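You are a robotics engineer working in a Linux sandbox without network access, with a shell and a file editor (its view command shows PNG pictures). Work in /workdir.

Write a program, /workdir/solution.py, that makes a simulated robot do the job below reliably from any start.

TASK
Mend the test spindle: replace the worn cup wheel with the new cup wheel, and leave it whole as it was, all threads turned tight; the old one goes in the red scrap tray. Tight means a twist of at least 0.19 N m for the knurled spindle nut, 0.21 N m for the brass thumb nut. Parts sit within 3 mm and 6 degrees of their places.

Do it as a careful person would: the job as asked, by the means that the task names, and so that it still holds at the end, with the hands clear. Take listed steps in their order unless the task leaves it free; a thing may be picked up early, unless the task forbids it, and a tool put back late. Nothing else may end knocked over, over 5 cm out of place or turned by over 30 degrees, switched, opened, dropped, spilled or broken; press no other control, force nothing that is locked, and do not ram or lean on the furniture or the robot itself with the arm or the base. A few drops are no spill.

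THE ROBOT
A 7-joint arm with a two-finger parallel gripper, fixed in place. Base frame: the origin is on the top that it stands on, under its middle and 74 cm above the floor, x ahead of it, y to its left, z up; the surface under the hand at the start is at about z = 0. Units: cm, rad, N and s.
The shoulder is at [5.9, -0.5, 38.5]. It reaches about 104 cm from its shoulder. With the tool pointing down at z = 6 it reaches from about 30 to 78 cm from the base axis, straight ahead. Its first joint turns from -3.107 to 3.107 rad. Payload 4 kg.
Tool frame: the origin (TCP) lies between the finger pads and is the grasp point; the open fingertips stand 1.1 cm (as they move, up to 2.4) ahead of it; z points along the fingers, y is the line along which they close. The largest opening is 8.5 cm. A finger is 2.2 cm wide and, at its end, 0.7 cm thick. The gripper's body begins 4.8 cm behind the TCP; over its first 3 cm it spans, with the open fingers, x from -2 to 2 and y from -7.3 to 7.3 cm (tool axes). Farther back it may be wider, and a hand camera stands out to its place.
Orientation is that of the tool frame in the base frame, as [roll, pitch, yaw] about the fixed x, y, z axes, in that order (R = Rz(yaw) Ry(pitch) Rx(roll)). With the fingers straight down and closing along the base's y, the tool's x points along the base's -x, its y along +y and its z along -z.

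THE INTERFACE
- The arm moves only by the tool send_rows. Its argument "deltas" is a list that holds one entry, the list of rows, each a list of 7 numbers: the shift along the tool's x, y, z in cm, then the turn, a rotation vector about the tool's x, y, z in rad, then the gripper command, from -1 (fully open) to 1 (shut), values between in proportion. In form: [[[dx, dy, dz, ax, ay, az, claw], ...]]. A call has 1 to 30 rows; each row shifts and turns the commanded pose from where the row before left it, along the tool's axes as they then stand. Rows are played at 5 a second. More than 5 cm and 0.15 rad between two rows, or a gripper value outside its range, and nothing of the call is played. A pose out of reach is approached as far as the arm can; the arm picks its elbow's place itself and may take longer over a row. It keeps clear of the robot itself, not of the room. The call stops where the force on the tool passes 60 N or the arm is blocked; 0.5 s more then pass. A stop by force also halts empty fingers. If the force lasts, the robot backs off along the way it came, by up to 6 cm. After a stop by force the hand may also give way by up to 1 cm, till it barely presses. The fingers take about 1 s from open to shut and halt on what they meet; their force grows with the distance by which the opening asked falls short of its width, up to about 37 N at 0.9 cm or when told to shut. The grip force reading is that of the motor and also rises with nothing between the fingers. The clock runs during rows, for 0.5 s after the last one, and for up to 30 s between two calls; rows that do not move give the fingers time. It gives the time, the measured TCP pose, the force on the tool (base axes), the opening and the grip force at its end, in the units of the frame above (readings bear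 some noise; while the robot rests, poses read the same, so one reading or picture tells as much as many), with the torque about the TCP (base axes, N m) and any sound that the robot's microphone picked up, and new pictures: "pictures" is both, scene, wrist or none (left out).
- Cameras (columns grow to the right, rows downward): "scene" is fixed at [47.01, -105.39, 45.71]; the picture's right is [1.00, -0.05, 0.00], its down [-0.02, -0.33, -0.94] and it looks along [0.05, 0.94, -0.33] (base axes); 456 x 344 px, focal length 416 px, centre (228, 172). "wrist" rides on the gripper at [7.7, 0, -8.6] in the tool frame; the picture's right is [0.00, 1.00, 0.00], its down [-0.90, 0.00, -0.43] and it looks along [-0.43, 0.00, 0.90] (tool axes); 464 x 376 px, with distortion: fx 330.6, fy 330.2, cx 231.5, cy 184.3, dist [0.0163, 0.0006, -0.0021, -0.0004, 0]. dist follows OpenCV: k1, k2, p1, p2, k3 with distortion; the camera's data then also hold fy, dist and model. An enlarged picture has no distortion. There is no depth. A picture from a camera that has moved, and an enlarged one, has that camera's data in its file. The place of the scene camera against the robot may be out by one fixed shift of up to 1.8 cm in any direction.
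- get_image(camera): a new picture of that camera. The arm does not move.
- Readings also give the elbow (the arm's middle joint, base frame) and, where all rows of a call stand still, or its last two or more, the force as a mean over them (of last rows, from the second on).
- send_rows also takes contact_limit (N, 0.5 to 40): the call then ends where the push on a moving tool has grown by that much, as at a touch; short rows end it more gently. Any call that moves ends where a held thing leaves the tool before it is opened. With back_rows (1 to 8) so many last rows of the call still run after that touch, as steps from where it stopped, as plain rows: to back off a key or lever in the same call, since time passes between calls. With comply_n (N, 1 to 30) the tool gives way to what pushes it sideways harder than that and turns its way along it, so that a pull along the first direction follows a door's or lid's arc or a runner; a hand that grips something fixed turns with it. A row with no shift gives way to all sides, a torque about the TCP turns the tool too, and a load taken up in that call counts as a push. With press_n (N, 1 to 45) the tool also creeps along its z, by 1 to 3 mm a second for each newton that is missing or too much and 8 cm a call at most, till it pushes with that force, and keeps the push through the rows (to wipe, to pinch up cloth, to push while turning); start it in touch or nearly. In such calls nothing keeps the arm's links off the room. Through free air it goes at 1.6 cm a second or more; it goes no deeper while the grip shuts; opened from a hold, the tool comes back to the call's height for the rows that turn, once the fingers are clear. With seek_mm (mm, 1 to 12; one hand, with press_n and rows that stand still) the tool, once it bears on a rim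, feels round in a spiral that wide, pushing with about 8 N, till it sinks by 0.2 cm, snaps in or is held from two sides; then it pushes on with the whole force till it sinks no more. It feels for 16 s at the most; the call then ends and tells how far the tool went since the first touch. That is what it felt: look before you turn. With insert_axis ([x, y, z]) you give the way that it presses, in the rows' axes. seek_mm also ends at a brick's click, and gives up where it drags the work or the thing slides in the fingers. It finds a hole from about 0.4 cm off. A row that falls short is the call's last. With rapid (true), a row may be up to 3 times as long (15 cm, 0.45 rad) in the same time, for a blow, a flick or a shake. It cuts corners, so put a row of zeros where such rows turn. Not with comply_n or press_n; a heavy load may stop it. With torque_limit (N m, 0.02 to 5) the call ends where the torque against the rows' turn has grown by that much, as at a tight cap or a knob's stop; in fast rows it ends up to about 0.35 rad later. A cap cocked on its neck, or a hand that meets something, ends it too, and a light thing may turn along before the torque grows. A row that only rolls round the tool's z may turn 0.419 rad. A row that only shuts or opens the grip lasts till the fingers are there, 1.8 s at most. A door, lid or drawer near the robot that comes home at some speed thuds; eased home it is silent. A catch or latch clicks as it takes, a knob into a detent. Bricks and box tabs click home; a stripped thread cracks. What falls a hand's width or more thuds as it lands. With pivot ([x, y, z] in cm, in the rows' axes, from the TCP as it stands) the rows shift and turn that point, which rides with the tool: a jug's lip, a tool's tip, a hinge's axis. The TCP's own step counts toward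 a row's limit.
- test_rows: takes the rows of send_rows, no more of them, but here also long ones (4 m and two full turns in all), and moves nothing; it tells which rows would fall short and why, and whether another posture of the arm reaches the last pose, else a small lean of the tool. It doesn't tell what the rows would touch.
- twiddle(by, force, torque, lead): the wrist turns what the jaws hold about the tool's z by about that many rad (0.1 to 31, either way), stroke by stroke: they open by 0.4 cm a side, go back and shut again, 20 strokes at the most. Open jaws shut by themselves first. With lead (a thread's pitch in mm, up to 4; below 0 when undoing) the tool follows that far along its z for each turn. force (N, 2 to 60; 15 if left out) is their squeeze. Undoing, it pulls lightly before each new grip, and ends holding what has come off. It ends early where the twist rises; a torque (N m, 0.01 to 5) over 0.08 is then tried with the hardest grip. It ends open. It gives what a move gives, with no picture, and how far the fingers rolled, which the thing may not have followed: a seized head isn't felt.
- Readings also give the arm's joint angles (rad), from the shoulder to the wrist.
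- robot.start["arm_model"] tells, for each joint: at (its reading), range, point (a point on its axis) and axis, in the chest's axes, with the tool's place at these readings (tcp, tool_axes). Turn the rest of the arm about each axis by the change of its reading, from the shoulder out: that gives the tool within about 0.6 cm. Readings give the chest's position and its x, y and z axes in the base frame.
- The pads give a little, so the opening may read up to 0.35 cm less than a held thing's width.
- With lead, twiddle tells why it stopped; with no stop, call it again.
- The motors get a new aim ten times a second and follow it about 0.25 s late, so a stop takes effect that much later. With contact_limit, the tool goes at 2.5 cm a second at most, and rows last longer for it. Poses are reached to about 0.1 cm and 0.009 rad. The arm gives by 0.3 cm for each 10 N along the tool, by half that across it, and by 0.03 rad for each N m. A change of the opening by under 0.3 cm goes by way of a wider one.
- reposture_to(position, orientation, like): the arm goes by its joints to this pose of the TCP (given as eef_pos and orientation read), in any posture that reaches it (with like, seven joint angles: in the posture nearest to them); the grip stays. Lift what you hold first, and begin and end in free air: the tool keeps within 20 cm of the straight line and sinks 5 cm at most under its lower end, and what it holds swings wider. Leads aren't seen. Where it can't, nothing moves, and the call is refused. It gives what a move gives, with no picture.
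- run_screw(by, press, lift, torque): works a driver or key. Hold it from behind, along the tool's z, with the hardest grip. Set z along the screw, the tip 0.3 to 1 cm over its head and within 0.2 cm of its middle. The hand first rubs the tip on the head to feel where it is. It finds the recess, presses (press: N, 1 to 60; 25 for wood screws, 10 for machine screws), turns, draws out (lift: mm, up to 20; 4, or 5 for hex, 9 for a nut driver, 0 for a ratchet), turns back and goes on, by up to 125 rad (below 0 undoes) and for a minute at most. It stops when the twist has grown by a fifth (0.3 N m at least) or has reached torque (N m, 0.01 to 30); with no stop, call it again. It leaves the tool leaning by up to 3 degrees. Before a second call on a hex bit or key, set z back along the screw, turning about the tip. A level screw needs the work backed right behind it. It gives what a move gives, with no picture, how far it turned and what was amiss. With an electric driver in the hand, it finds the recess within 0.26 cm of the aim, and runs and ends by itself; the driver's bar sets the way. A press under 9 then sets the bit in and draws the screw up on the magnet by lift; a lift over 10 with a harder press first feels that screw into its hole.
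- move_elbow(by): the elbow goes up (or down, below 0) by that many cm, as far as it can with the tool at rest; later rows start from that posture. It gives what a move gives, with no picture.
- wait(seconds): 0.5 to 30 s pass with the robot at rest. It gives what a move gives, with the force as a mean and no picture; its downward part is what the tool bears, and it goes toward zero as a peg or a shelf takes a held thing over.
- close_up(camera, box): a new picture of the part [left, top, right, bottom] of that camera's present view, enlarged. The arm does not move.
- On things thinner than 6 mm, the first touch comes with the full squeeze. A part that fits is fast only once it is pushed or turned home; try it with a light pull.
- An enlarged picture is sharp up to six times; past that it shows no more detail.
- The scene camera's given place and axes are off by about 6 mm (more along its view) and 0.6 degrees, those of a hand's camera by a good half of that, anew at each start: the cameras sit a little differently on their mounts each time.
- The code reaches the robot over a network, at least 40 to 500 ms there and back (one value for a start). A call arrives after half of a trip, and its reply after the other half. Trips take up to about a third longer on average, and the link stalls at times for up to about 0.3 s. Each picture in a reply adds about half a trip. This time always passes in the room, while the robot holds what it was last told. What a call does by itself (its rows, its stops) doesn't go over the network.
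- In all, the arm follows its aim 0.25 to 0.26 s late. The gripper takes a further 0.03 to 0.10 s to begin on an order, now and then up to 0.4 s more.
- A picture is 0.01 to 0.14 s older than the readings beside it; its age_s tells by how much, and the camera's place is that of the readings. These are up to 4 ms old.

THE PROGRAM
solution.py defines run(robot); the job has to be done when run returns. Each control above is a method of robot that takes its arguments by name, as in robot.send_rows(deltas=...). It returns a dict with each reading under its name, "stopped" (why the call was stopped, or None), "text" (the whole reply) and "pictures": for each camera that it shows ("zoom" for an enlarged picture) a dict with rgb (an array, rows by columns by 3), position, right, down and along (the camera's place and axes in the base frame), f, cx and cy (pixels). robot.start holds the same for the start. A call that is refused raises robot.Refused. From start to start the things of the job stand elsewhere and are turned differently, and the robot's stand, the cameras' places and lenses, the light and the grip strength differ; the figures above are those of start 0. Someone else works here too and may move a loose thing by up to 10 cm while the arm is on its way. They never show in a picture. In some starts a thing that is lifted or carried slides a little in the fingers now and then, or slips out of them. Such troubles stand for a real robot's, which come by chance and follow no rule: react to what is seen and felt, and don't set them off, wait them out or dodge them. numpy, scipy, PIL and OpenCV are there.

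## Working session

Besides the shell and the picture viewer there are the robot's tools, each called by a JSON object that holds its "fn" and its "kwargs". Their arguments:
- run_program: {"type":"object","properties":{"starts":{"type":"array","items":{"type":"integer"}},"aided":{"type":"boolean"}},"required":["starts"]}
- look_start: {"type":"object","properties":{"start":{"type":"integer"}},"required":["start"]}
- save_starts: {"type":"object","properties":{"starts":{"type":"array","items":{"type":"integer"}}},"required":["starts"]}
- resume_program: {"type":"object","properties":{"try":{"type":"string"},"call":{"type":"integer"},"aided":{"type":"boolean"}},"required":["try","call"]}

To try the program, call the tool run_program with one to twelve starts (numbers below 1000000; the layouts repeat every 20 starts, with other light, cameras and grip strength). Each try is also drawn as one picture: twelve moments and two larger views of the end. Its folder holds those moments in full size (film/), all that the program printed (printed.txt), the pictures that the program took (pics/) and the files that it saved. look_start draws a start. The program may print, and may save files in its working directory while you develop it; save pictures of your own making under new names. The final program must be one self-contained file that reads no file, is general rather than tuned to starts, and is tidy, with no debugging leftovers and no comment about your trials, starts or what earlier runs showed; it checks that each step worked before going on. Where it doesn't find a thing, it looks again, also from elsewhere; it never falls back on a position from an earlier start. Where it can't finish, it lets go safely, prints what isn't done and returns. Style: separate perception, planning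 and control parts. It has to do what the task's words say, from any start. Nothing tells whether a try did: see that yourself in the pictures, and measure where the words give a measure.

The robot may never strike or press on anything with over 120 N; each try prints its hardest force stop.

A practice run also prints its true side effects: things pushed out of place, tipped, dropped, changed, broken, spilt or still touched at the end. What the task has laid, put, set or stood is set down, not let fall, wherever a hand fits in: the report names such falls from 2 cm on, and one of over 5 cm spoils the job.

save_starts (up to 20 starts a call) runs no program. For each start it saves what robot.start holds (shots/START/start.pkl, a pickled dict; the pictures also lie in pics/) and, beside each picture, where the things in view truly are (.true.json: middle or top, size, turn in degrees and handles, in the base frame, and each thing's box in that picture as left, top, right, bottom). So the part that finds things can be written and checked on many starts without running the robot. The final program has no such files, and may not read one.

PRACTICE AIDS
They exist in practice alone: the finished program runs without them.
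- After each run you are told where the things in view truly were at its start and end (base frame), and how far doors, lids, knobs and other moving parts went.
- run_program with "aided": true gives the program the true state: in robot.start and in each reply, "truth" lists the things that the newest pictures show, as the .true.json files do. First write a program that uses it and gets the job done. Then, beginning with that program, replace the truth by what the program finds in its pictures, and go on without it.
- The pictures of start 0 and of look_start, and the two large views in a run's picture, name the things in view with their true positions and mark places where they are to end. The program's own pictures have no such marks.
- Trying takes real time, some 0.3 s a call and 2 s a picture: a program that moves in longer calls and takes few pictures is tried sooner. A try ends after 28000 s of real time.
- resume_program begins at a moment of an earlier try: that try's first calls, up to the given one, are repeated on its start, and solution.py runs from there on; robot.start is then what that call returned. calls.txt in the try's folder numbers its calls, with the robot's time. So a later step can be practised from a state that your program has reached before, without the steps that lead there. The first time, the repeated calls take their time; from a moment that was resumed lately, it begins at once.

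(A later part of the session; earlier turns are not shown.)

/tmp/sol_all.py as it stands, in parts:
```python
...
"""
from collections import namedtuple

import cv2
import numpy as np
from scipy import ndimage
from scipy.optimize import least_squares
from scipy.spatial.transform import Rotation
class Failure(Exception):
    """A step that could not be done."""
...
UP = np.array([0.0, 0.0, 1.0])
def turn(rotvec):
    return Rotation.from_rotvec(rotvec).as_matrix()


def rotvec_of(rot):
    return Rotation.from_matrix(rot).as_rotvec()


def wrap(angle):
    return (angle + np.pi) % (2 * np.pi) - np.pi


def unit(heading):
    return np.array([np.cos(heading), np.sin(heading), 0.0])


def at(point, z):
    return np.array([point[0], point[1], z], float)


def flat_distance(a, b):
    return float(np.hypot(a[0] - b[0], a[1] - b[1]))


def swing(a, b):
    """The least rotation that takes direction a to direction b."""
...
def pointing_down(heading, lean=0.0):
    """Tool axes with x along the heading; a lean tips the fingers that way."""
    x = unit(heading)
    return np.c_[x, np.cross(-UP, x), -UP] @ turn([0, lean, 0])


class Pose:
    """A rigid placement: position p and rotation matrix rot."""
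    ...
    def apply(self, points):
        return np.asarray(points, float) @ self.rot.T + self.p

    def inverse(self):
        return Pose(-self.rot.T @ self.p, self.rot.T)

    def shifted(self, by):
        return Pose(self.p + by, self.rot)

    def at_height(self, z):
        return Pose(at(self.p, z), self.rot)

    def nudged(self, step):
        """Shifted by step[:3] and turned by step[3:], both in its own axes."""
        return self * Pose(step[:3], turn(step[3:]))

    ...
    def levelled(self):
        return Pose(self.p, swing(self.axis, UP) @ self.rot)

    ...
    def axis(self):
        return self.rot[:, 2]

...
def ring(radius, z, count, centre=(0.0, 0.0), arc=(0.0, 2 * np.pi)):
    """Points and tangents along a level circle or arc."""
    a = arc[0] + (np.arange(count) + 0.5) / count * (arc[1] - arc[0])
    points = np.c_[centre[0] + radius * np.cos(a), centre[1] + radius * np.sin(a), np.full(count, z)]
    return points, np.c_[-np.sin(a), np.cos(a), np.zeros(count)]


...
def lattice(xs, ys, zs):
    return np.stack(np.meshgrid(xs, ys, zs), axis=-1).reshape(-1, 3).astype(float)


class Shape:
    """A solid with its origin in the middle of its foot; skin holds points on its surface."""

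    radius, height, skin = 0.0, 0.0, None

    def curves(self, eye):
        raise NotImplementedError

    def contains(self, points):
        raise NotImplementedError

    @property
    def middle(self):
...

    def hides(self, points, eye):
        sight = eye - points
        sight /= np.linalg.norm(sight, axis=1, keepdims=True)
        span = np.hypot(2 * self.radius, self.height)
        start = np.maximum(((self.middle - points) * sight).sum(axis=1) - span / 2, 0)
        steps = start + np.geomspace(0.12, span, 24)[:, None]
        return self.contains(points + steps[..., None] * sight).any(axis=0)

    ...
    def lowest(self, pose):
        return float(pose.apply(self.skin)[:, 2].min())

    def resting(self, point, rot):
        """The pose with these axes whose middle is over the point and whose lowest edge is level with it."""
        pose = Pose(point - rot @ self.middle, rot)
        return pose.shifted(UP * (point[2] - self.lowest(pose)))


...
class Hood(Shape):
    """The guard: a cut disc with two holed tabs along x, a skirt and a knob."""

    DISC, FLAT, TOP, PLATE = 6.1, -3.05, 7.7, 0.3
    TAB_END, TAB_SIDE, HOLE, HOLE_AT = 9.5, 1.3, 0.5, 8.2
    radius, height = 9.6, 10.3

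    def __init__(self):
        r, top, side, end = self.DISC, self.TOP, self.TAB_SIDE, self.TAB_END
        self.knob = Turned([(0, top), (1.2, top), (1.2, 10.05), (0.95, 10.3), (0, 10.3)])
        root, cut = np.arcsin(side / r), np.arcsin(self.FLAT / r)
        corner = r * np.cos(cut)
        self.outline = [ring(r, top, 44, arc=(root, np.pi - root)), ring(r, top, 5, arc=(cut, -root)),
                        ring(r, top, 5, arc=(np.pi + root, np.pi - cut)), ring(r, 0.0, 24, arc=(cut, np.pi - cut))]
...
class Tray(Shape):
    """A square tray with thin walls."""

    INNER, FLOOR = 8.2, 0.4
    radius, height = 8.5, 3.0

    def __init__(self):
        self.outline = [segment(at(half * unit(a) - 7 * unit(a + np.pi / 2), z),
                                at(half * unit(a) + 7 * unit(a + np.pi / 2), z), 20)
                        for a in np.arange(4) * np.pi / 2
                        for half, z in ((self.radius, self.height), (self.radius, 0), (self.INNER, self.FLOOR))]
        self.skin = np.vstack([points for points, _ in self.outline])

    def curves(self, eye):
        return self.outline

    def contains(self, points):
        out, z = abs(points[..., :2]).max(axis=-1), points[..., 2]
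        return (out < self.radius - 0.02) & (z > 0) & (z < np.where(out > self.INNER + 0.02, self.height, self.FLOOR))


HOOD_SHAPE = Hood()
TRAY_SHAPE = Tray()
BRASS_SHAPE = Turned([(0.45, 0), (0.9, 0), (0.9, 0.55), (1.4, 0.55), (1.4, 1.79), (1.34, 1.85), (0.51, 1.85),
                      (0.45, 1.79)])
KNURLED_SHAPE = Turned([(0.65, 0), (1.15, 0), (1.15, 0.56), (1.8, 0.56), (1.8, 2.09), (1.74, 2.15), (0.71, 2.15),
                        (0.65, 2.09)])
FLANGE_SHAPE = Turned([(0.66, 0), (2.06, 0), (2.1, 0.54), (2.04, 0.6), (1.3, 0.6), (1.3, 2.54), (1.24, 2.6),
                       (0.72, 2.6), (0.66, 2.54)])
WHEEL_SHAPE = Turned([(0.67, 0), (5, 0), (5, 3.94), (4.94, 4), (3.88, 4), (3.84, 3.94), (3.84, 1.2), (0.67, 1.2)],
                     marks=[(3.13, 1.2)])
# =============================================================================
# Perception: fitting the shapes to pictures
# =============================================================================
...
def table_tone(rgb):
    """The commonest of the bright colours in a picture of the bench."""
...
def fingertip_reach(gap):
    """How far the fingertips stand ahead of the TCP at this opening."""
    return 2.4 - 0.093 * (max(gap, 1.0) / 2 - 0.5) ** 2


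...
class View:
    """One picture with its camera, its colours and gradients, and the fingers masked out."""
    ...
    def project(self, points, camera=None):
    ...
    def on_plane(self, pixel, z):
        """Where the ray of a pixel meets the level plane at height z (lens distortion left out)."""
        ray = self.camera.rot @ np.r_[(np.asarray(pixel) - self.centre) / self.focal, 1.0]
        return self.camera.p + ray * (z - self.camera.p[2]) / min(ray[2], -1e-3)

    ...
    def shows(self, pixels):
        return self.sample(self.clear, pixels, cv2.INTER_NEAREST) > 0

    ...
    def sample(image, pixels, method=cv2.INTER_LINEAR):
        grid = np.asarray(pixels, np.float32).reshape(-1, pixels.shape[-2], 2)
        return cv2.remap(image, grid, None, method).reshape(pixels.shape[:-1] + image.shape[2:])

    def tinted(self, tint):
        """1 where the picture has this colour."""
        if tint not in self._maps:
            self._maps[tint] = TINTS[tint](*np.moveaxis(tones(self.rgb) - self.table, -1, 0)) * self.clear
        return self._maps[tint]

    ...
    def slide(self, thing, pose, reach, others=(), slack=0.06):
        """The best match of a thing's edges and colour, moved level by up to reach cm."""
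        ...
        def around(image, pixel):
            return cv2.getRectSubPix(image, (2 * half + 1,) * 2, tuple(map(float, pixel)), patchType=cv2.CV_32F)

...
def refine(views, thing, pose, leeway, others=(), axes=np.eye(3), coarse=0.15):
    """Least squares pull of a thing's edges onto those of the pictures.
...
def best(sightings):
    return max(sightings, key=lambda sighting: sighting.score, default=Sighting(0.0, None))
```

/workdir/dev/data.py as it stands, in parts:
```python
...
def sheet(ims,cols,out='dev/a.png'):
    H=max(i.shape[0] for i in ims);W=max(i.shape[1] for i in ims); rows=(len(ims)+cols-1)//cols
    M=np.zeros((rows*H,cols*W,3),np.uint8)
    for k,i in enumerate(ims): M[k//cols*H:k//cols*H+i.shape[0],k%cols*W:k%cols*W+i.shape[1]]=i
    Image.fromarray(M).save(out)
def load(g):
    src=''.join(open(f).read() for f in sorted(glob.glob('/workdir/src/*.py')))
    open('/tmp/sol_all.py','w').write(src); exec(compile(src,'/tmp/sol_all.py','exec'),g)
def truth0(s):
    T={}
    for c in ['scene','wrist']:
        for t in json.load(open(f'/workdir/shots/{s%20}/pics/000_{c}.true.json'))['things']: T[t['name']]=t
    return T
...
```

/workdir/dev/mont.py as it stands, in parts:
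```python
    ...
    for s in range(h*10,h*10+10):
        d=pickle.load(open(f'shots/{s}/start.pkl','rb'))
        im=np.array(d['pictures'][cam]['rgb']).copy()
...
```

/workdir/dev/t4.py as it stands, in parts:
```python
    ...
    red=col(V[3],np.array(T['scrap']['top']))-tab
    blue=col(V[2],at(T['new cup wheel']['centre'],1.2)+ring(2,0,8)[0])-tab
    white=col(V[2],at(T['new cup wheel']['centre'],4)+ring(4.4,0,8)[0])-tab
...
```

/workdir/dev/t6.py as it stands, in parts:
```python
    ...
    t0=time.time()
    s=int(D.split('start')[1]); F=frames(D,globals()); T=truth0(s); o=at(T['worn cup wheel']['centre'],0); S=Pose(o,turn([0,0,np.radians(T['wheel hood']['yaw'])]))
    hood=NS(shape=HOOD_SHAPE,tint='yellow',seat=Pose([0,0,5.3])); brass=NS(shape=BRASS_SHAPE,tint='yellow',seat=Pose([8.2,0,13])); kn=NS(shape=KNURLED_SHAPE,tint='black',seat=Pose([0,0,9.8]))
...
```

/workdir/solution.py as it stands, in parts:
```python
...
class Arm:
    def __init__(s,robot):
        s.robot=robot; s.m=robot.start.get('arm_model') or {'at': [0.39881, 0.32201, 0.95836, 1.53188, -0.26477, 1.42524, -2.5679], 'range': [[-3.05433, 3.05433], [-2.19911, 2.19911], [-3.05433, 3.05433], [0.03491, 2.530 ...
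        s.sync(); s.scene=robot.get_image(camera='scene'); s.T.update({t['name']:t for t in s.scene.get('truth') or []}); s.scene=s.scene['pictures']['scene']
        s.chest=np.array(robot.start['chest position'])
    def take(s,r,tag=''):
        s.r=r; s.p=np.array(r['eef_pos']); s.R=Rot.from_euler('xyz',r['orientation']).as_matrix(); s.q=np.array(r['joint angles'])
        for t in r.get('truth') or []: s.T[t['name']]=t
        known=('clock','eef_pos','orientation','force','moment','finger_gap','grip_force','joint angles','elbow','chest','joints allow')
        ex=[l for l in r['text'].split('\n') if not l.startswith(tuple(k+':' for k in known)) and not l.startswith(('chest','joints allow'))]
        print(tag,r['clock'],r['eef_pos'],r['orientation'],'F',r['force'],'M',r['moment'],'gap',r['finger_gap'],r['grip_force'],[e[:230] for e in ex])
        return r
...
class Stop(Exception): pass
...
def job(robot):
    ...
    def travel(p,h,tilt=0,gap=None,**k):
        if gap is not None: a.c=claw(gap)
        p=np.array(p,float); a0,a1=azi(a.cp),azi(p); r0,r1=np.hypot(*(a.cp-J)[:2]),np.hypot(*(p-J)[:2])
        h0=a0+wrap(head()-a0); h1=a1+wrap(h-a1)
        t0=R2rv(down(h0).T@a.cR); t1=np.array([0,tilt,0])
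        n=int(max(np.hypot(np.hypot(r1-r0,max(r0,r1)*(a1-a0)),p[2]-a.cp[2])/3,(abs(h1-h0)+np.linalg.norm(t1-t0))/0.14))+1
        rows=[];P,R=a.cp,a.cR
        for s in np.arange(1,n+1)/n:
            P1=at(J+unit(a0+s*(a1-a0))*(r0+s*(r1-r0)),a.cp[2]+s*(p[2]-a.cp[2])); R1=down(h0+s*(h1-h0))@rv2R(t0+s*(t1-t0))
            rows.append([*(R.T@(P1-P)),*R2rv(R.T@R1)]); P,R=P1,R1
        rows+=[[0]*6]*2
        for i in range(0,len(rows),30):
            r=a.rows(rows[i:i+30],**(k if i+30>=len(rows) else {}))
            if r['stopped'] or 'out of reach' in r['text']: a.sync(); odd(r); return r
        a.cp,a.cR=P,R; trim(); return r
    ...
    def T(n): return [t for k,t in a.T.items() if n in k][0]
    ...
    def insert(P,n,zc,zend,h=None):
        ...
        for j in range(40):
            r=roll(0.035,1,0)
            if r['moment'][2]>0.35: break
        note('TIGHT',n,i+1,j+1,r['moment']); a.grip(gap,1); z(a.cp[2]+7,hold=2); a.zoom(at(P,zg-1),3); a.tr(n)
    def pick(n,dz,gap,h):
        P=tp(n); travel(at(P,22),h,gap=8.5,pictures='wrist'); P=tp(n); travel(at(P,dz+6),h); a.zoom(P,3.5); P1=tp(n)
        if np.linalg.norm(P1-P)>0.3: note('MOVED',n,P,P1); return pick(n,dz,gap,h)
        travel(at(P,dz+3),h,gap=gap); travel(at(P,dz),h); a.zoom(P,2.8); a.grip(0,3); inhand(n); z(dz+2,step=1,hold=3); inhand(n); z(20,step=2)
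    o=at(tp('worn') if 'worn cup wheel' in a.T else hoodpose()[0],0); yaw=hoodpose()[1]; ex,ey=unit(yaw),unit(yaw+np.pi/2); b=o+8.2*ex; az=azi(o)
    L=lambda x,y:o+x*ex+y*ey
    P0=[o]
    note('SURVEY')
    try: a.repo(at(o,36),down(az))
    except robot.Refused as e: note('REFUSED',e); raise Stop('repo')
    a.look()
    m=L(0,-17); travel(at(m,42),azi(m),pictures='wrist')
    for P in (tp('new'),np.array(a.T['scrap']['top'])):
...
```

```bash
cd /workdir && python - <<'E'
import re,glob
for D in sorted(glob.glob('runs/012_*')):
    L=open(D+'/printed.txt').read().split('\n')
    for i,l in enumerate(L):
        if l.startswith('## TIGHT'):
            n=int(l.split()[4]); out=[]
            for k in L[i-n-1:i]:
                m=re.search(r'\] \[[^]]*, (\S+)\] F .* M \[[^]]*, (\S+)\]',k); out.append((float(m[1]),float(m[2])))
            print(D[9:],l.split()[2:4],' '.join('%.2f'%b for a,b in out), '| dh', round(out[0][0]-out[1][0],3))
E
grep -h -B3 -A22 "## INS knurled" runs/012_start3/printed.txt | cut -c1-150 | head -30
```

```text
start1 ['knurled', '9'] -0.19 0.15 0.24 0.28 0.26 0.26 0.30 0.34 0.30 0.33 0.55 | dh 0.016
start1 ['brass', '10'] -0.11 0.20 0.04 0.13 0.24 0.19 0.28 0.32 0.33 0.43 | dh 0.018
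start10 ['knurled', '9'] -0.21 0.20 0.19 0.27 0.32 0.31 0.34 0.33 0.31 0.57 | dh 0.019
start10 ['brass', '10'] -0.15 0.17 0.23 0.25 0.23 0.37 | dh 0.019
start14 ['knurled', '9'] -0.11 0.00 -0.06 0.11 0.14 0.16 0.20 0.22 0.21 0.30 0.33 0.31 0.31 0.32 0.34 0.58 | dh 0.03
start14 ['brass', '10'] -0.17 0.11 0.16 0.20 0.15 0.19 0.24 0.27 0.44 | dh 0.028
start17 ['knurled', '9'] -0.25 0.22 0.25 0.24 0.27 0.30 0.28 0.36 | dh 0.019
start17 ['brass', '10'] -0.14 0.12 0.11 0.07 0.11 0.25 0.32 0.26 0.32 0.37 | dh 0.023
start2 ['knurled', '9'] -0.23 0.19 0.24 0.23 0.28 0.28 0.31 0.35 0.27 0.32 0.56 | dh 0.017
start2 ['brass', '10'] -0.16 0.08 0.13 0.20 0.24 0.30 0.23 0.24 0.30 0.30 0.40 | dh 0.023
start3 ['knurled', '9'] -0.22 0.21 0.25 0.25 0.31 0.32 0.37 | dh 0.02
start3 ['brass', '10'] -0.13 0.07 0.17 0.23 0.20 0.22 0.21 0.27 0.10 0.18 0.29 0.30 0.29 0.48 | dh 0.028
start4 ['knurled', '9'] -0.19 0.24 0.22 0.27 0.33 0.29 0.32 0.30 0.27 0.50 | dh 0.018
start4 ['brass', '10'] -0.17 0.13 0.13 0.23 0.14 0.28 0.22 0.27 0.25 0.47 | dh 0.023
start5 ['knurled', '9'] -0.16 0.25 0.21 0.28 0.30 0.29 0.33 0.36 | dh 0.024
start5 ['brass', '10'] -0.10 0.10 0.22 0.15 0.08 0.18 0.25 0.33 0.35 0.24 0.31 0.49 | dh 0.021
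start6 ['knurled', '9'] -0.15 0.19 0.21 0.25 0.29 0.31 0.32 0.32 0.33 0.49 | dh 0.019
start6 ['brass', '10'] -0.10 0.12 -0.03 0.20 0.19 0.27 0.14 0.34 0.34 0.28 0.33 0.36 | dh 0.027
start7 ['knurled', '9'] -0.23 0.22 0.22 0.27 0.29 0.31 0.33 0.37 | dh 0.019
start7 ['brass', '10'] -0.12 0.10 0.09 0.15 0.12 0.28 0.22 0.18 0.41 | dh 0.032
start8 ['knurled', '9'] -0.26 0.22 0.26 0.27 0.34 0.32 0.32 0.32 0.37 | dh 0.02
start8 ['brass', '10'] -0.13 0.15 0.13 0.07 0.15 0.27 0.35 0.19 0.49 | dh 0.023
rows 508.5 [48.09, -23.05, 15.16] [3.138, 0.002, -0.503] F [-0.2, -0.1, -0.9] M [-0.01, 0.01, -0.01] gap 3.48 42.1 ['mean force: [-0.17, -0.15, -1.38]
go[48.08, -23.08, 13.1] 511.7 [48.04, -23.12, 13.89] [-3.14, -0.002, -0.505] F [-0.9, -0.9, 0.4] M [0.01, 0.02, -0.03] gap 3.48 41.9 ["stopped in row 
rows 513.0 [48.04, -23.12, 13.89] [-3.14, -0.002, -0.505] F [-1.8, -0.8, 0.8] M [0.03, 0.01, 0.04] gap 3.48 41.3 ['mean force: [-1.94, -1.26, 0.46]']
## INS knurled [ 48.04 -23.12  13.89] [-1.94 -1.26  0.46] 13.6
go[48.02, -23.11, 13.99] 513.9 [48.04, -23.12, 13.89] [-3.14, -0.002, -0.505] F [-1.6, -2.3, -1.5] M [-0.03, 0.01, -0.01] gap 3.48 41.6 []
go[48.02, -23.11, 13.1] 515.4 [48.04, -23.12, 13.89] [-3.14, -0.002, -0.505] F [-1.0, 0.0, 0.1] M [0.0, 0.03, 0.02] gap 3.48 42.4 ["stopped in row 4: 
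rows 516.7 [48.04, -23.12, 13.89] [-3.14, -0.002, -0.505] F [-0.1, -0.9, -0.8] M [-0.01, 0.06, 0.03] gap 3.48 42.4 ['mean force: [-0.24, -0.25, 0.01]'
## INS knurled [ 48.04 -23.12  13.89] [-0.24 -0.25  0.01] 13.6
rows 534.0 [48.03, -23.12, 13.84] [-3.142, -0.009, -0.518] F [3.2, 3.2, 6.6] M [0.17, -0.04, 0.02] gap 3.48 42.1 ['mean force: [-1.3, 0.06, 6.55]', 't
go[48.03, -23.12, 13.1] 535.3 [48.03, -23.12, 13.84] [-3.141, -0.009, -0.52] F [0.3, 1.5, 0.9] M [0.05, -0.01, -0.01] gap 3.48 41.9 ["stopped in row 3
rows 536.7 [48.03, -23.12, 13.84] [-3.141, -0.009, -0.52] F [-0.2, 0.1, -0.2] M [0.03, 0.01, -0.01] gap 3.48 41.5 ['mean force: [-0.06, 0.16, -0.04]']
## INS knurled [ 48.03 -23.12  13.84] [-0.06  0.16 -0.04] 13.6
## INHAND knurled [-0.05 -0.    1.94] tilt 0 gap 3.48
   TRUE knurled spindle nut [48.0, -23.1, 11.9] -75.0 0 [10.9, 13.0]
rows 538.3 [48.03, -23.12, 13.84] [-3.141, -0.009, -0.52] F [-0.2, 0.3, -0.2] M [-0.01, 0.01, 0.0] gap 5.22 0.0 ['mean force: [0.04, -0.09, -0.06]']
rows 542.6 [48.1, -23.19, 13.63] [-3.141, 0.0, 1.593] F [0.0, -0.3, -0.2] M [-0.01, -0.06, -0.04] gap 5.19 0.1 ['mean force: [-0.12, 0.42, 0.3]']
   TRUE knurled spindle nut [48.0, -23.1, 11.9] -75.0 0 [10.9, 13.0]
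rows 544.9 [48.01, -23.18, 13.65] [-3.138, -0.002, 1.594] F [-2.6, 1.0, 1.3] M [0.02, -0.03, 0.0] gap 3.51 41.8 ['mean force: [-1.87, 0.57, 0.81]']
go[48.05, -23.15, 13.54] 545.8 [48.01, -23.18, 13.65] [-3.138, 0.0, 1.594] F [-2.3, -0.1, 2.2] M [0.03, 0.0, 0.0] gap 3.51 41.8 []
rows 550.2 [48.05, -23.08, 13.52] [-3.14, 0.0, -2.595] F [-3.1, 1.6, 2.3] M [0.06, -0.18, 0.02] gap 3.51 42.0 ['mean force: [-1.82, 1.6, 2.73]']
back 555.9 [47.99, -23.18, 13.4] [3.14, 0.004, 1.59] F [0.7, 0.8, 0.3] M [-0.01, 0.0, -0.02] gap 3.51 41.8 ['mean force: [0.06, 0.11, 0.37]']
rows 560.2 [48.07, -23.07, 13.25] [-3.14, 0.002, -2.6] F [1.8, 0.9, -0.8] M [0.1, -0.16, 0.01] gap 3.51 41.9 ['mean force: [1.71, 1.23, -0.13]']
back 566.0 [48.0, -23.16, 13.41] [3.14, 0.0, 1.588] F [0.4, -0.3, -0.1] M [0.01, 0.04, -0.02] gap 3.51 41.7 ['mean force: [-0.23, 0.14, 0.44]']
rows 570.3 [48.03, -23.11, 13.3] [-3.14, 0.001, -2.606] F [-2.5, 2.8, 2.7] M [0.01, 0.06, 0.01] gap 3.51 41.6 ['mean force: [-2.61, 2.86, 2.69]']
back 576.4 [48.0, -23.14, 13.29] [-3.14, 0.0, 1.59] F [-3.2, -0.4, 1.1] M [0.01, 0.04, 0.04] gap 3.51 41.7 ['mean force: [-0.86, 0.05, 0.37]']
rows 580.7 [47.99, -23.1, 13.17] [-3.14, 0.002, -2.607] F [-2.6, 2.4, 0.0] M [0.0, 0.02, 0.04] gap 3.51 42.4 ['mean force: [-3.09, 2.22, 0.64]']
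back 586.5 [47.98, -23.15, 13.19] [-3.138, -0.002, 1.587] F [-2.4, -0.2, 0.9] M [0.05, -0.03, 0.02] gap 3.51 41.6 ['mean force: [-1.55, -0.49, 0.41]']
rows 590.8 [48.04, -23.09, 13.07] [-3.14, 0.002, -2.607] F [-0.4, 0.1, -0.5] M [0.03, -0.03, -0.02] gap 3.51 41.6 ['mean force: [-0.47, 0.21, 0.23]']
back 596.5 [48.01, -23.1, 13.03] [-3.141, -0.002, 1.588] F [0.1, -0.3, 0.3] M [0.0, -0.01, 0.0] gap 3.51 41.9 ['mean force: [-0.53, -0.08, 0.44]']
rows 601.6 [47.95, -23.12, 12.92] [-3.141, 0.0, -2.608] F [1.1, -0.5, 0.2] M [0.01, 0.03, -0.03] gap 3.51 42.3 ['mean force: [0.39, -0.13, -0.16]']
```

```bash
cd /workdir && cat > src/15_parts.py <<'E'

class Thing:
    """Something that can be recognised; pose is where it was last seen or felt."""

    def __init__(self, name, shape, tint):
        self.name, self.shape, self.tint, self.pose = name, shape, tint, None

    @property
    def middle(self):
        return self.pose.apply(self.shape.middle)


Pinch = namedtuple("Pinch", "out height width")
Thread = namedtuple("Thread", "pitch length twist")


class Part(Thing):
    """A part of the spindle.

    seat is the place of its foot in the spindle's frame, and pin_top the height
    of the pin that it slips over. pinch tells where the fingers take it.
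    """

    def __init__(self, name, shape, tint, seat, pin_top, pinch, thread=None):
        super().__init__(name, shape, tint)
        self.seat, self.pin_top, self.pinch, self.thread = Pose(seat), pin_top, pinch, thread
        self.opening = pinch.width + 1.5


class Station:
    """The things of the job. The spindle's frame has x toward the brass nut and y toward its back."""

    SHAFT_TOP, STUD_TOP, BASE_TOP = 11.65, 14.65, 4.5

    def __init__(self):
        post, rim = Hood.HOLE_AT, Pinch(4.35, 2.6, 1.3)
        self.frame = None
        self.tray = Thing("scrap tray", TRAY_SHAPE, "red")
        self.worn = Part("worn cup wheel", WHEEL_SHAPE, "grey or blue", (0, 0, 6.0), self.SHAFT_TOP, rim)
        self.new = Part("new cup wheel", WHEEL_SHAPE, "grey or blue", (0, 0, 6.0), self.SHAFT_TOP, rim)
        self.flange = Part("wheel flange", FLANGE_SHAPE, "grey", (0, 0, 7.2), self.SHAFT_TOP, Pinch(0, 1.8, 2.6))
        self.knurled = Part("knurled spindle nut", KNURLED_SHAPE, "black", (0, 0, 9.8), self.SHAFT_TOP,
                            Pinch(0, 1.4, 3.55), Thread(0.175, 1.1, 0.19))
        self.hood = Part("wheel hood", HOOD_SHAPE, "yellow", (0, 0, 5.3), self.STUD_TOP - Hood.TOP + Hood.PLATE,
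                         Pinch(0, 9.0, 2.4))
        self.brass = Part("brass thumb nut", BRASS_SHAPE, "yellow", (post, 0, 13.0), self.STUD_TOP,
                          Pinch(0, 1.3, 2.8), Thread(0.125, 0.8, 0.21))
        self.things = [self.tray, self.worn, self.new, self.flange, self.knurled, self.hood, self.brass]
        self.body = np.vstack([lattice(np.linspace(-10, 10, 21), np.linspace(-6.7, 6.7, 15), [self.BASE_TOP]),
                               lattice(np.linspace(-12, 12, 25), np.linspace(-7.5, 7.5, 16), [1.0]),
                               ring(2.0, 6.0, 16)[0], ring(0.5, self.SHAFT_TOP, 6)[0],
                               *(ring(0.7, self.STUD_TOP, 8, centre=(x, 0))[0] for x in (-post, post))])

    def seat(self, part):
        return self.frame * part.seat

    def others(self, thing):
        return [other for other in self.things if other is not thing and other.pose is not None]

    def on_pin(self, part):
        return (flat_distance(part.pose.p, self.seat(part).p) < 0.8 and part.pose.p[2] < part.pin_top
                and part.pose.tilt < 0.3)

    def seated(self, part):
        off = self.seat(part).inverse() * part.pose
        top = UP * part.pinch.height
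        return np.linalg.norm(off.apply(top) - top) < 0.3 and off.tilt < 0.1

    def in_tray(self, part):
        off = self.tray.pose.inverse() * part.pose
        return abs(off.apply(part.shape.middle)[:2]).max() < 4 and off.apply(part.shape.skin)[:, 2].max() < 5.4

E
cat > src/25_eyes.py <<'E'


def sweep(view, thing, rots, heights, others):
    """Sightings of a thing lying with any of these axes anywhere in a picture, the best first."""
    rows, columns = view.clear.shape
    colour = cv2.boxFilter(np.float32(view.tinted(thing.tint)), -1, (96, 96), normalize=False)
    found = []
    for column, row, z in lattice(np.linspace(36, columns - 36, 7), np.linspace(36, rows - 36, 6), heights):
        point = at(view.on_plane((column, row), z + thing.shape.height / 2), z)
        scale = view.scale(point)
        if np.hypot(*point[:2]) < 120 and colour[int(row), int(column)] > 2 * scale ** 2:
            found.append(best(view.slide(thing, thing.shape.resting(point, rot), 38 / scale, slack=0.2)
                              for rot in rots))
    found = sorted(found, key=lambda sighting: -sighting.score)[:8]
    found = [view.slide(thing, sighting.pose, 1.0, others, slack=0.15) for sighting in found]
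    return sorted(found, key=lambda sighting: -sighting.score)


class Eyes:
    """The cameras, and what can be measured with them from where the arm stands."""

    SURE = 0.6
    LEVEL = (0.5, 0.5, 0, 0, 0, 0.1)
    LOOSE = (0.3, 0.3, 0.3, 0.05, 0.05, 0.1)
    MOUNT_LEEWAY = (0.3, 0.3, 0.7, 0.006, 0.006, 0.006)

    def __init__(self, robot, arm, station):
        self.robot, self.arm, self.station = robot, arm, station
        first = robot.start["pictures"]["wrist"]
        self.lens = View(first, table_tone(first["rgb"]))
        self.on_tool = arm.tool.inverse() * self.lens.stated
        self.table, self.mount, self.marks = self.lens.table, np.zeros(6), []

    def scene(self):
        picture = self.robot.get_image(camera="scene")["pictures"]["scene"]
        return View(picture, table_tone(picture["rgb"]))

    def look(self, point=None, radius=0.0):
        """A picture from the hand, enlarged round the point if one is given."""
        box = None
        if point is not None:
            camera = (self.arm.tool * self.on_tool).nudged(self.mount)
            size = np.array(self.lens.clear.shape[::-1])
            half = size * max(radius * self.lens.focal[0] / np.linalg.norm(point - camera.p) / size[1], 1 / 12)
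            if half[1] < 0.4 * size[1]:
                middle = np.clip(self.lens.project(point, camera), half, size - half)
                box = [int(edge) for edge in np.r_[middle - half, middle + half]]
        if box:
            picture = self.robot.close_up(camera="wrist", box=box)["pictures"]["zoom"]
        else:
            picture = self.robot.get_image(camera="wrist")["pictures"]["wrist"]
        return View(picture, self.table, self.mount, self.arm.tool, self.arm.gap)

    def look_at(self, thing, pose):
        return self.look(pose.apply(thing.shape.middle), 1.3 * thing.shape.radius + 1.0)

    def balance(self, bare_points):
        """Learn the table's colour in the hand camera, from places known to be bare."""
        view = self.look()
        pixels = view.project(bare_points)
        pixels = pixels[view.shows(pixels)]
        self.table = table_tone(view.sample(view.rgb, pixels)[None] if len(pixels) > 50 else view.rgb)

    def spot_spindle(self):
        """Find the spindle by its hood, anywhere under the hand."""
        view, hood = self.look(), self.station.hood
        top = hood.seat.p[2] + Hood.TOP
        found = best(view.slide(hood, Pose(at(middle, hood.seat.p[2] + rise), turn(UP * heading)), 3.5, slack=0.25)
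                     for area, middle in view.patches("yellow", top) if area > 60
                     for heading in np.radians(np.arange(0, 360, 4)) for rise in (-0.7, 0.7))
        if found.score < self.SURE:
            return False
        self.station.frame = found.pose.at_height(0)
        return self.calibrate(hood, 1.5, view)

    def calibrate(self, part, reach, view=None):
        """Add a sight of a seated part, and solve for the spindle's frame and the camera's mount."""
        station = self.station
        seat = station.seat(part)
        view = view or self.look_at(part, seat)
        rough = best(view.slide(part, seat.shifted(UP * rise * reach), reach, slack=0.1 * reach)
                     for rise in (0, -0.5, 0.5, -1, 1))
        found = refine([view], part, rough.pose, (0.5, 0.5, 1, 0, 0, 0.1), coarse=0.2 * reach)
        if found.score < 0.75:
            return False
        points, pixels, _, _ = view.trace(part.shape, found.pose)
        self.marks.append((view, part.seat.apply(points[::4]), pixels[::4], 0.12 * view.scale(found.pose.p)))

        def frame_of(x):
            return station.frame.nudged([x[6], x[7], 0, 0, 0, x[8]])

        def misfit(x):
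            misses = [(seen.project(frame_of(x).apply(marks), seen.stated.nudged(x[:6])) - spots) / blur
                      for seen, marks, spots, blur in self.marks]
            return np.r_[np.vstack(misses).ravel(), x[:6] / self.MOUNT_LEEWAY]

        solved = least_squares(misfit, np.r_[self.mount, 0, 0, 0], loss="soft_l1", f_scale=0.3, x_scale="jac").x
        self.mount, station.frame = solved[:6], frame_of(solved)
        return True

    def confirm(self, thing, reach=1.0, leeway=LOOSE, guess=None):
        """Is the thing within reach cm of where it is thought to be? If so, its pose is renewed."""
        guess, others = guess or thing.pose, self.station.others(thing)
        view = self.look_at(thing, guess)
        rough = best(view.slide(thing, guess * Pose(np.zeros(3), rot), reach, others, slack=0.12)
                     for rot in thing.shape.spins(0.1))
        found = best(refine([view], thing, pose, leeway, others, self.arm.tool.rot if leeway[2] else np.eye(3))
                     for pose in (guess, rough.pose))
        trace("confirm", thing.name, found)
        if found.score > self.SURE:
            thing.pose = found.pose
        return found.score > self.SURE

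    def spot(self, thing, view):
        """Find a thing that stands on the table anywhere in this picture from the hand."""
        for sighting in sweep(view, thing, thing.shape.spins(), [0.0], self.station.others(thing))[:2]:
            trace("spot", thing.name, sighting)
            if sighting.score > 0.5 and self.confirm(thing, leeway=self.LEVEL, guess=sighting.pose):
                return True
        return False

    def hints(self, thing):
        """Places on the table where the fixed camera seems to show the thing."""
        view = self.scene()
        found = sweep(view, thing, thing.shape.spins()[::3], [0.0], self.station.others(thing))
        return [sighting.pose.p for sighting in found[:1] if sighting.score > 0.55]

E
cat > src/30_plan.py <<'E'

# =============================================================================
# Planning: reach, free room, grips and routes
# =============================================================================

class Reach:
    """Where the arm can put its tool, and ways there that keep its joints in range."""

    HAND, LONGEST, NEAREST, ROLL = 31.0, 71.8, 25.0, 2.45

    def __init__(self, start):
        joints = np.array(start["arm_model"]["point"]) + start["chest position"]
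        self.shoulder = at(joints[0], joints[1, 2])

    def bearing(self, point):
        return float(np.arctan2(point[1] - self.shoulder[1], point[0] - self.shoulder[0]))

    def distance(self, point):
        return flat_distance(point, self.shoulder)

    def point(self, bearing, distance, z):
        return at(self.shoulder + distance * unit(bearing), z)

    def polar(self, pose):
        """A tool pose as bearing, distance, height, roll against the bearing, and lean."""
        bearing, lean = self.bearing(pose.p), swing(-UP, pose.axis)
        roll = wrap(Pose(pose.p, lean.T @ pose.rot).heading - bearing)
        return np.r_[bearing, self.distance(pose.p), pose.p[2], roll, turn(-UP * bearing) @ rotvec_of(lean)]

    def pose(self, polar):
        lean = turn(turn(UP * polar[0]) @ polar[4:])
        return Pose(self.point(*polar[:3]), lean @ pointing_down(polar[0] + polar[3]))

    def arc(self, start, end):
        """Poses from start to end that go round the robot and never wind the wrist through its stop."""
        a, b = self.polar(start), self.polar(end)
        count = int(max(np.linalg.norm(end.p - start.p) / 2.5,
                        (abs(b[0] + b[3] - a[0] - a[3]) + np.linalg.norm(b[4:] - a[4:])) / 0.135)) + 1
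        return [self.pose(polar) for polar in np.linspace(a, b, count + 1)]

    def drawn_in(self, pose):
        """The pose, or the one nearer to the robot that the stretched arm just reaches."""
        wrist = pose.p - self.HAND * pose.axis
        limit = np.sqrt(self.LONGEST ** 2 - (wrist[2] - self.shoulder[2]) ** 2)
        return pose.shifted(unit(self.bearing(wrist)) * min(limit - self.distance(wrist), 0))

    def strain(self, pose):
        """Near 0 for an easy pose, and infinite for one that the arm cannot take."""
        wrist = pose.p - self.HAND * pose.axis
        stretch = np.linalg.norm(wrist - self.shoulder)
        near, roll = min(self.distance(wrist), self.distance(pose.p)), abs(self.polar(pose)[3])
        if stretch > self.LONGEST or near < self.NEAREST or roll > self.ROLL:
            return np.inf
        return 0.15 * roll + 4 * max(roll - 1.9, 0) + 0.3 * max(stretch - 67, 0) + 0.3 * max(34 - near, 0)

    def overlook(self, point, z, roll=0.0):
        """A pose at height z from which the hand camera sees the point."""
        bearing, distance = self.bearing(point), self.distance(point)
        stand = np.clip(distance, 34, 68 - z / 4)
        lean = max(np.arctan2(distance - stand, z), 0) * unit(-np.pi / 2)
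        return self.pose(np.r_[bearing, stand, z, roll, lean])

    def posture(self, pose):
        """Joint angles with the elbow straight up, near those that reach the pose."""
        polar = self.polar(pose)
        return [float(polar[0]), 0.45, 0.0, 1.45, 0.0, 1.25, float(polar[3])]


def hand_points(gap):
    """Points on the fingers, the gripper's body and the camera, in the tool's frame."""
    tip, inner = fingertip_reach(gap), gap / 2
    fingers = [(x, side * (inner + out), tip - back) for x in (-1, 0, 1) for side in (-1, 1)
               for out, back in ((0, 0), (0.7, 0), (1.5, 1), (1.9, 2.5), (2, 3.7), (3.1, 5), (4.2, 6.3))]
    return np.vstack([fingers, lattice([-2, 0, 2], np.linspace(-6, 6, 9), [-5.5]), ring(4.2, -8.0, 16)[0],
                      ring(4.7, -14.0, 16)[0], ring(4.7, -22.0, 16)[0],
                      lattice([5, 6.5, 8, 9.5], [-2.5, -1, 1, 2.5], [-7.5, -10.5])])


class Relief:
    """The height of what stands on the bench, as a map."""

    CELL, HALF = 0.5, 120.0
    SIZE = int(2 * HALF / CELL) + 1

    def __init__(self, ground, points):
        heights = np.float32(ground)
        np.maximum.at(heights, self.index(points), points[:, 2])
        self.close = cv2.dilate(heights, np.ones((3, 3), np.uint8))
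        self.wide = cv2.dilate(heights, cv2.getStructuringElement(cv2.MORPH_ELLIPSE, (9, 9)))

    @classmethod
    def index(cls, points):
        cells = np.clip(np.round((points[..., :2] + cls.HALF) / cls.CELL), 0, cls.SIZE - 1).astype(int)
        return cells[..., 1], cells[..., 0]

    def depth(self, points):
        """How far the deepest of the points lies under the things near it."""
        return float((self.wide[self.index(points)] - points[:, 2]).max())

    def crowding(self, points):
        cells = self.index(points)
        close, wide = (np.clip(heights[cells] - points[:, 2], 0, 2).sum() for heights in (self.close, self.wide))
        return float(0.5 * close + 0.05 * wide)


class Planner:
    """Chooses places, grips and routes from what has been seen of the bench."""

    PAD = 1.5

    def __init__(self, station, reach):
        self.station, self.reach = station, reach
        span = np.linspace(-Relief.HALF, Relief.HALF, Relief.SIZE)
        self.cells = lattice(span, span, [0.0]).reshape(Relief.SIZE, Relief.SIZE, 3)
        self.bare = np.zeros((Relief.SIZE, Relief.SIZE), bool)

    def note_table(self, view):
        """Mark what the picture shows as bare table."""
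        seen = view.sample(view.tinted("table"), view.project(self.cells), cv2.INTER_NEAREST)
        self.bare |= cv2.morphologyEx(seen, cv2.MORPH_OPEN, np.ones((7, 7), np.uint8)).astype(bool)

    def note_under(self, thing):
        """Mark the table under a thing that stands on it."""
        self.bare |= self._distances(thing.pose.p) < np.hypot(*thing.shape.skin.T[:2]).max() + 1.5

    def _distances(self, point):
        return np.linalg.norm(self.cells - at(point, 0), axis=2)

    def relief(self, without=None):
        """All but one thing. What is not known to be bare counts as low, but as a tall card behind the spindle."""
        station = self.station
        behind = station.frame.inverse().apply(self.cells)[..., 1]
        ground = np.where(self.bare, 0, np.clip(2.5 * (behind - 13), 2.5, 27))
        skins = [thing.pose.apply(thing.shape.skin) for thing in station.others(without)]
        return Relief(ground, np.vstack([station.frame.apply(station.body), *skins]))

    def route(self, start, end, gap, part=None, held=None):
        """Corner poses up, across at a height that clears everything, and to over the end."""
        points = hand_points(gap)
        if part:
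            points = np.vstack([points, held.apply(part.shape.skin)])
        relief, across = self.relief(part), self.reach.arc(start, end)
        cruise = max(pose.p[2] + relief.depth(pose.apply(points)) for pose in across) + 1.8
        return [self.reach.drawn_in(pose.at_height(max(pose.p[2], cruise))) for pose in across]

    def free_spot(self, part):
        """A bare place near the part, well within reach and clear of everything else."""
        station, relief = self.station, self.relief(part)
        room = cv2.distanceTransform(np.uint8(relief.close <= 0), cv2.DIST_L2, 5) * Relief.CELL
        wanted = min(part.shape.radius, Hood.DISC) + 4.5
        out = self._distances(self.reach.shoulder)
        behind = station.frame.inverse().apply(self.cells)[..., 1]
        cost = self._distances(part.pose.p) + 10 * np.maximum(wanted - room, 0)
        cost[(room < wanted - 3) | (out < 33) | (out > 65) | (behind > 3)] = np.inf
        if np.isinf(cost.min()):
            raise Failure(f"there is no free place for the {part.name}")
        return self.cells[np.unravel_index(cost.argmin(), cost.shape)]

    def _ranked(self, part, options):
        """The tool poses among (pose, cost) that the arm can take, the easiest and least crowded first."""
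        relief, hand = self.relief(part), hand_points(part.opening)
        rated = [(cost + self.reach.strain(pose) + relief.crowding(pose.apply(hand)), pose) for pose, cost in options]
        return [pose for cost, pose in sorted(rated, key=lambda entry: entry[0]) if cost < np.inf]

    def grips(self, part):
        """Tool poses that pinch the part; a grip square to it comes before a slanted one."""
        pose, pinch, options = part.pose, part.pinch, []
        round_part = isinstance(part.shape, Turned)
        if round_part:
            pose = Pose(pose.p, turn(UP * np.arctan2(pose.axis[1], pose.axis[0])) @ turn([0, pose.tilt, 0]))
        floor = part.shape.lowest(pose)
        for spin, out, lean in lattice(np.arange(24) * np.pi / 12, np.unique([-pinch.out, pinch.out]),
                                       [0, -0.2, 0.2, -0.4, 0.4, -0.6, 0.6, 0.8]):
            centre = pose * Pose(np.zeros(3), pointing_down(spin)) * Pose([0, out, -pinch.height])
            tool = centre * Pose(np.zeros(3), turn([0, lean, 0])) * Pose([0, 0, -self.PAD])
            if -tool.axis[2] < np.cos(0.95):
                continue
            tips = tool.apply([(-1.1, 0, 2.4), (1.1, 0, 2.4)])[:, 2].min()
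            tool = tool.shifted(UP * max(max(centre.p[2] - 1.0 if lean else 0, floor + 0.25) - tips, 0))
            askew = 0 if round_part else 6 * (abs(np.cos(spin)) > 0.1)
            options.append((tool, askew + (8 + 3 * abs(lean) if lean else 0)))
        return self._ranked(part, options)

    def placings(self, part, held, goals):
        """Tool poses that put the held part at one of the goals, turned any way if it is round."""
        spins = np.arange(24) * np.pi / 12 if isinstance(part.shape, Turned) else [0.0]
        back = held.inverse()
        return self._ranked(part, [(goal * Pose(np.zeros(3), turn(UP * spin)) * back, 0.3 * rank)
                                   for rank, goal in enumerate(goals) for spin in spins])

    def tray_goals(self):
        tray = self.station.tray.pose
        inward = -unit(self.reach.bearing(tray.p))
        return [Pose(at(tray.p + shift * inward, Tray.FLOOR), tray.rot) for shift in (0.0, 1.0, -1.0)]

E
cat > src/40_arm.py <<'E'

# =============================================================================
# Control: the arm, and the skills built on it
# =============================================================================

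class Setback(Exception):
    """Something went amiss that a new look and a new try may put right."""


class Arm:
    """Sends rows, and keeps track of the pose that the robot is aiming at."""

    OPEN = 8.5

    def __init__(self, robot):
        self.robot, self.claw = robot, -1.0
        self._read(robot.start)
        self.aim = self.tool

    def _read(self, reply):
        self.tool = Pose(reply["eef_pos"], Rotation.from_euler("xyz", reply["orientation"]).as_matrix())
        self.force = np.array(reply.get("mean force", reply["force"]), float)
        self.twist, self.gap = reply["moment"][2], reply["finger_gap"]
        self.joints = np.array(reply["joint angles"])
        self.stopped = reply["stopped"] or ("out of reach" if "out of reach" in reply["text"] else None)
        trace("reply", reply)

    def play(self, steps, still=2, **limits):
        """Play steps (shift and turn, in the tool's axes), then stand still. False if a limit ended them."""
        steps = [*steps, *[np.zeros(6)] * still]
        for first in range(0, len(steps), 30):
            batch = steps[first:first + 30]
            self._read(self.robot.send_rows(deltas=[[[*map(float, step), self.claw] for step in batch]], **limits))
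            if self.stopped:
                self.aim = self.tool
                return False
            for step in batch:
                self.aim = self.aim.nudged(step)
        return True

    def follow(self, corners, stride=3.0, still=2, **limits):
        """Go through the poses in straight lines, stride cm to the row."""
        steps, aim = [], self.aim
        for corner in corners:
            off = aim.inverse() * corner
            count = int(max(np.linalg.norm(off.p) / stride, np.linalg.norm(rotvec_of(off.rot)) / 0.14)) + 1
            for left in range(count, 0, -1):
                off = aim.inverse() * corner
                steps.append(np.r_[np.round(off.p / left, 2),
                                   np.radians(np.round(np.degrees(rotvec_of(off.rot)) / left, 2))])
                aim = aim.nudged(steps[-1])
        return self.play(steps, still, **limits)

    def move(self, *corners, **limits):
        """A move through free air, after which the measured pose trims the aim."""
        if not self.follow(corners, **limits):
            raise Setback(f"a move ended early ({self.stopped})")
        off = self.aim.inverse() * self.tool
        self.aim = self.aim.nudged(0.4 * np.r_[off.p, rotvec_of(off.rot)])

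    def probe(self, shift, limit, stride=0.12):
        """Go straight on until the push grows by limit N; True if something was met."""
        start = self.aim
        if self.follow([start.shifted(shift)], stride, still=0, contact_limit=limit):
            return False
        self.aim = start.shifted(shift * ((self.tool.p - start.p) @ shift) / (shift @ shift))
        return True

    def roll(self, angle, sink=0.0, stride=0.35, **limits):
        """Turn about the tool's z, clockwise from above, going sink cm along it. False if a limit ended it."""
        count = int(abs(angle) / stride) + 1
        sinks = np.diff(np.round(np.linspace(0, sink, count + 1), 2))
        step = np.radians(np.round(np.degrees(angle / count), 2))
        return self.play([np.array([0, 0, dz, 0, 0, step]) for dz in sinks], **limits)

    def rest(self):
        """Stand still, and give the mean force on the tool."""
        self.play([], still=3)
        return self.force

    def seek(self):
        """Feel round for a hole under the held thing."""
        self.play([], still=3, press_n=8, seek_mm=4)
        self.aim = self.tool

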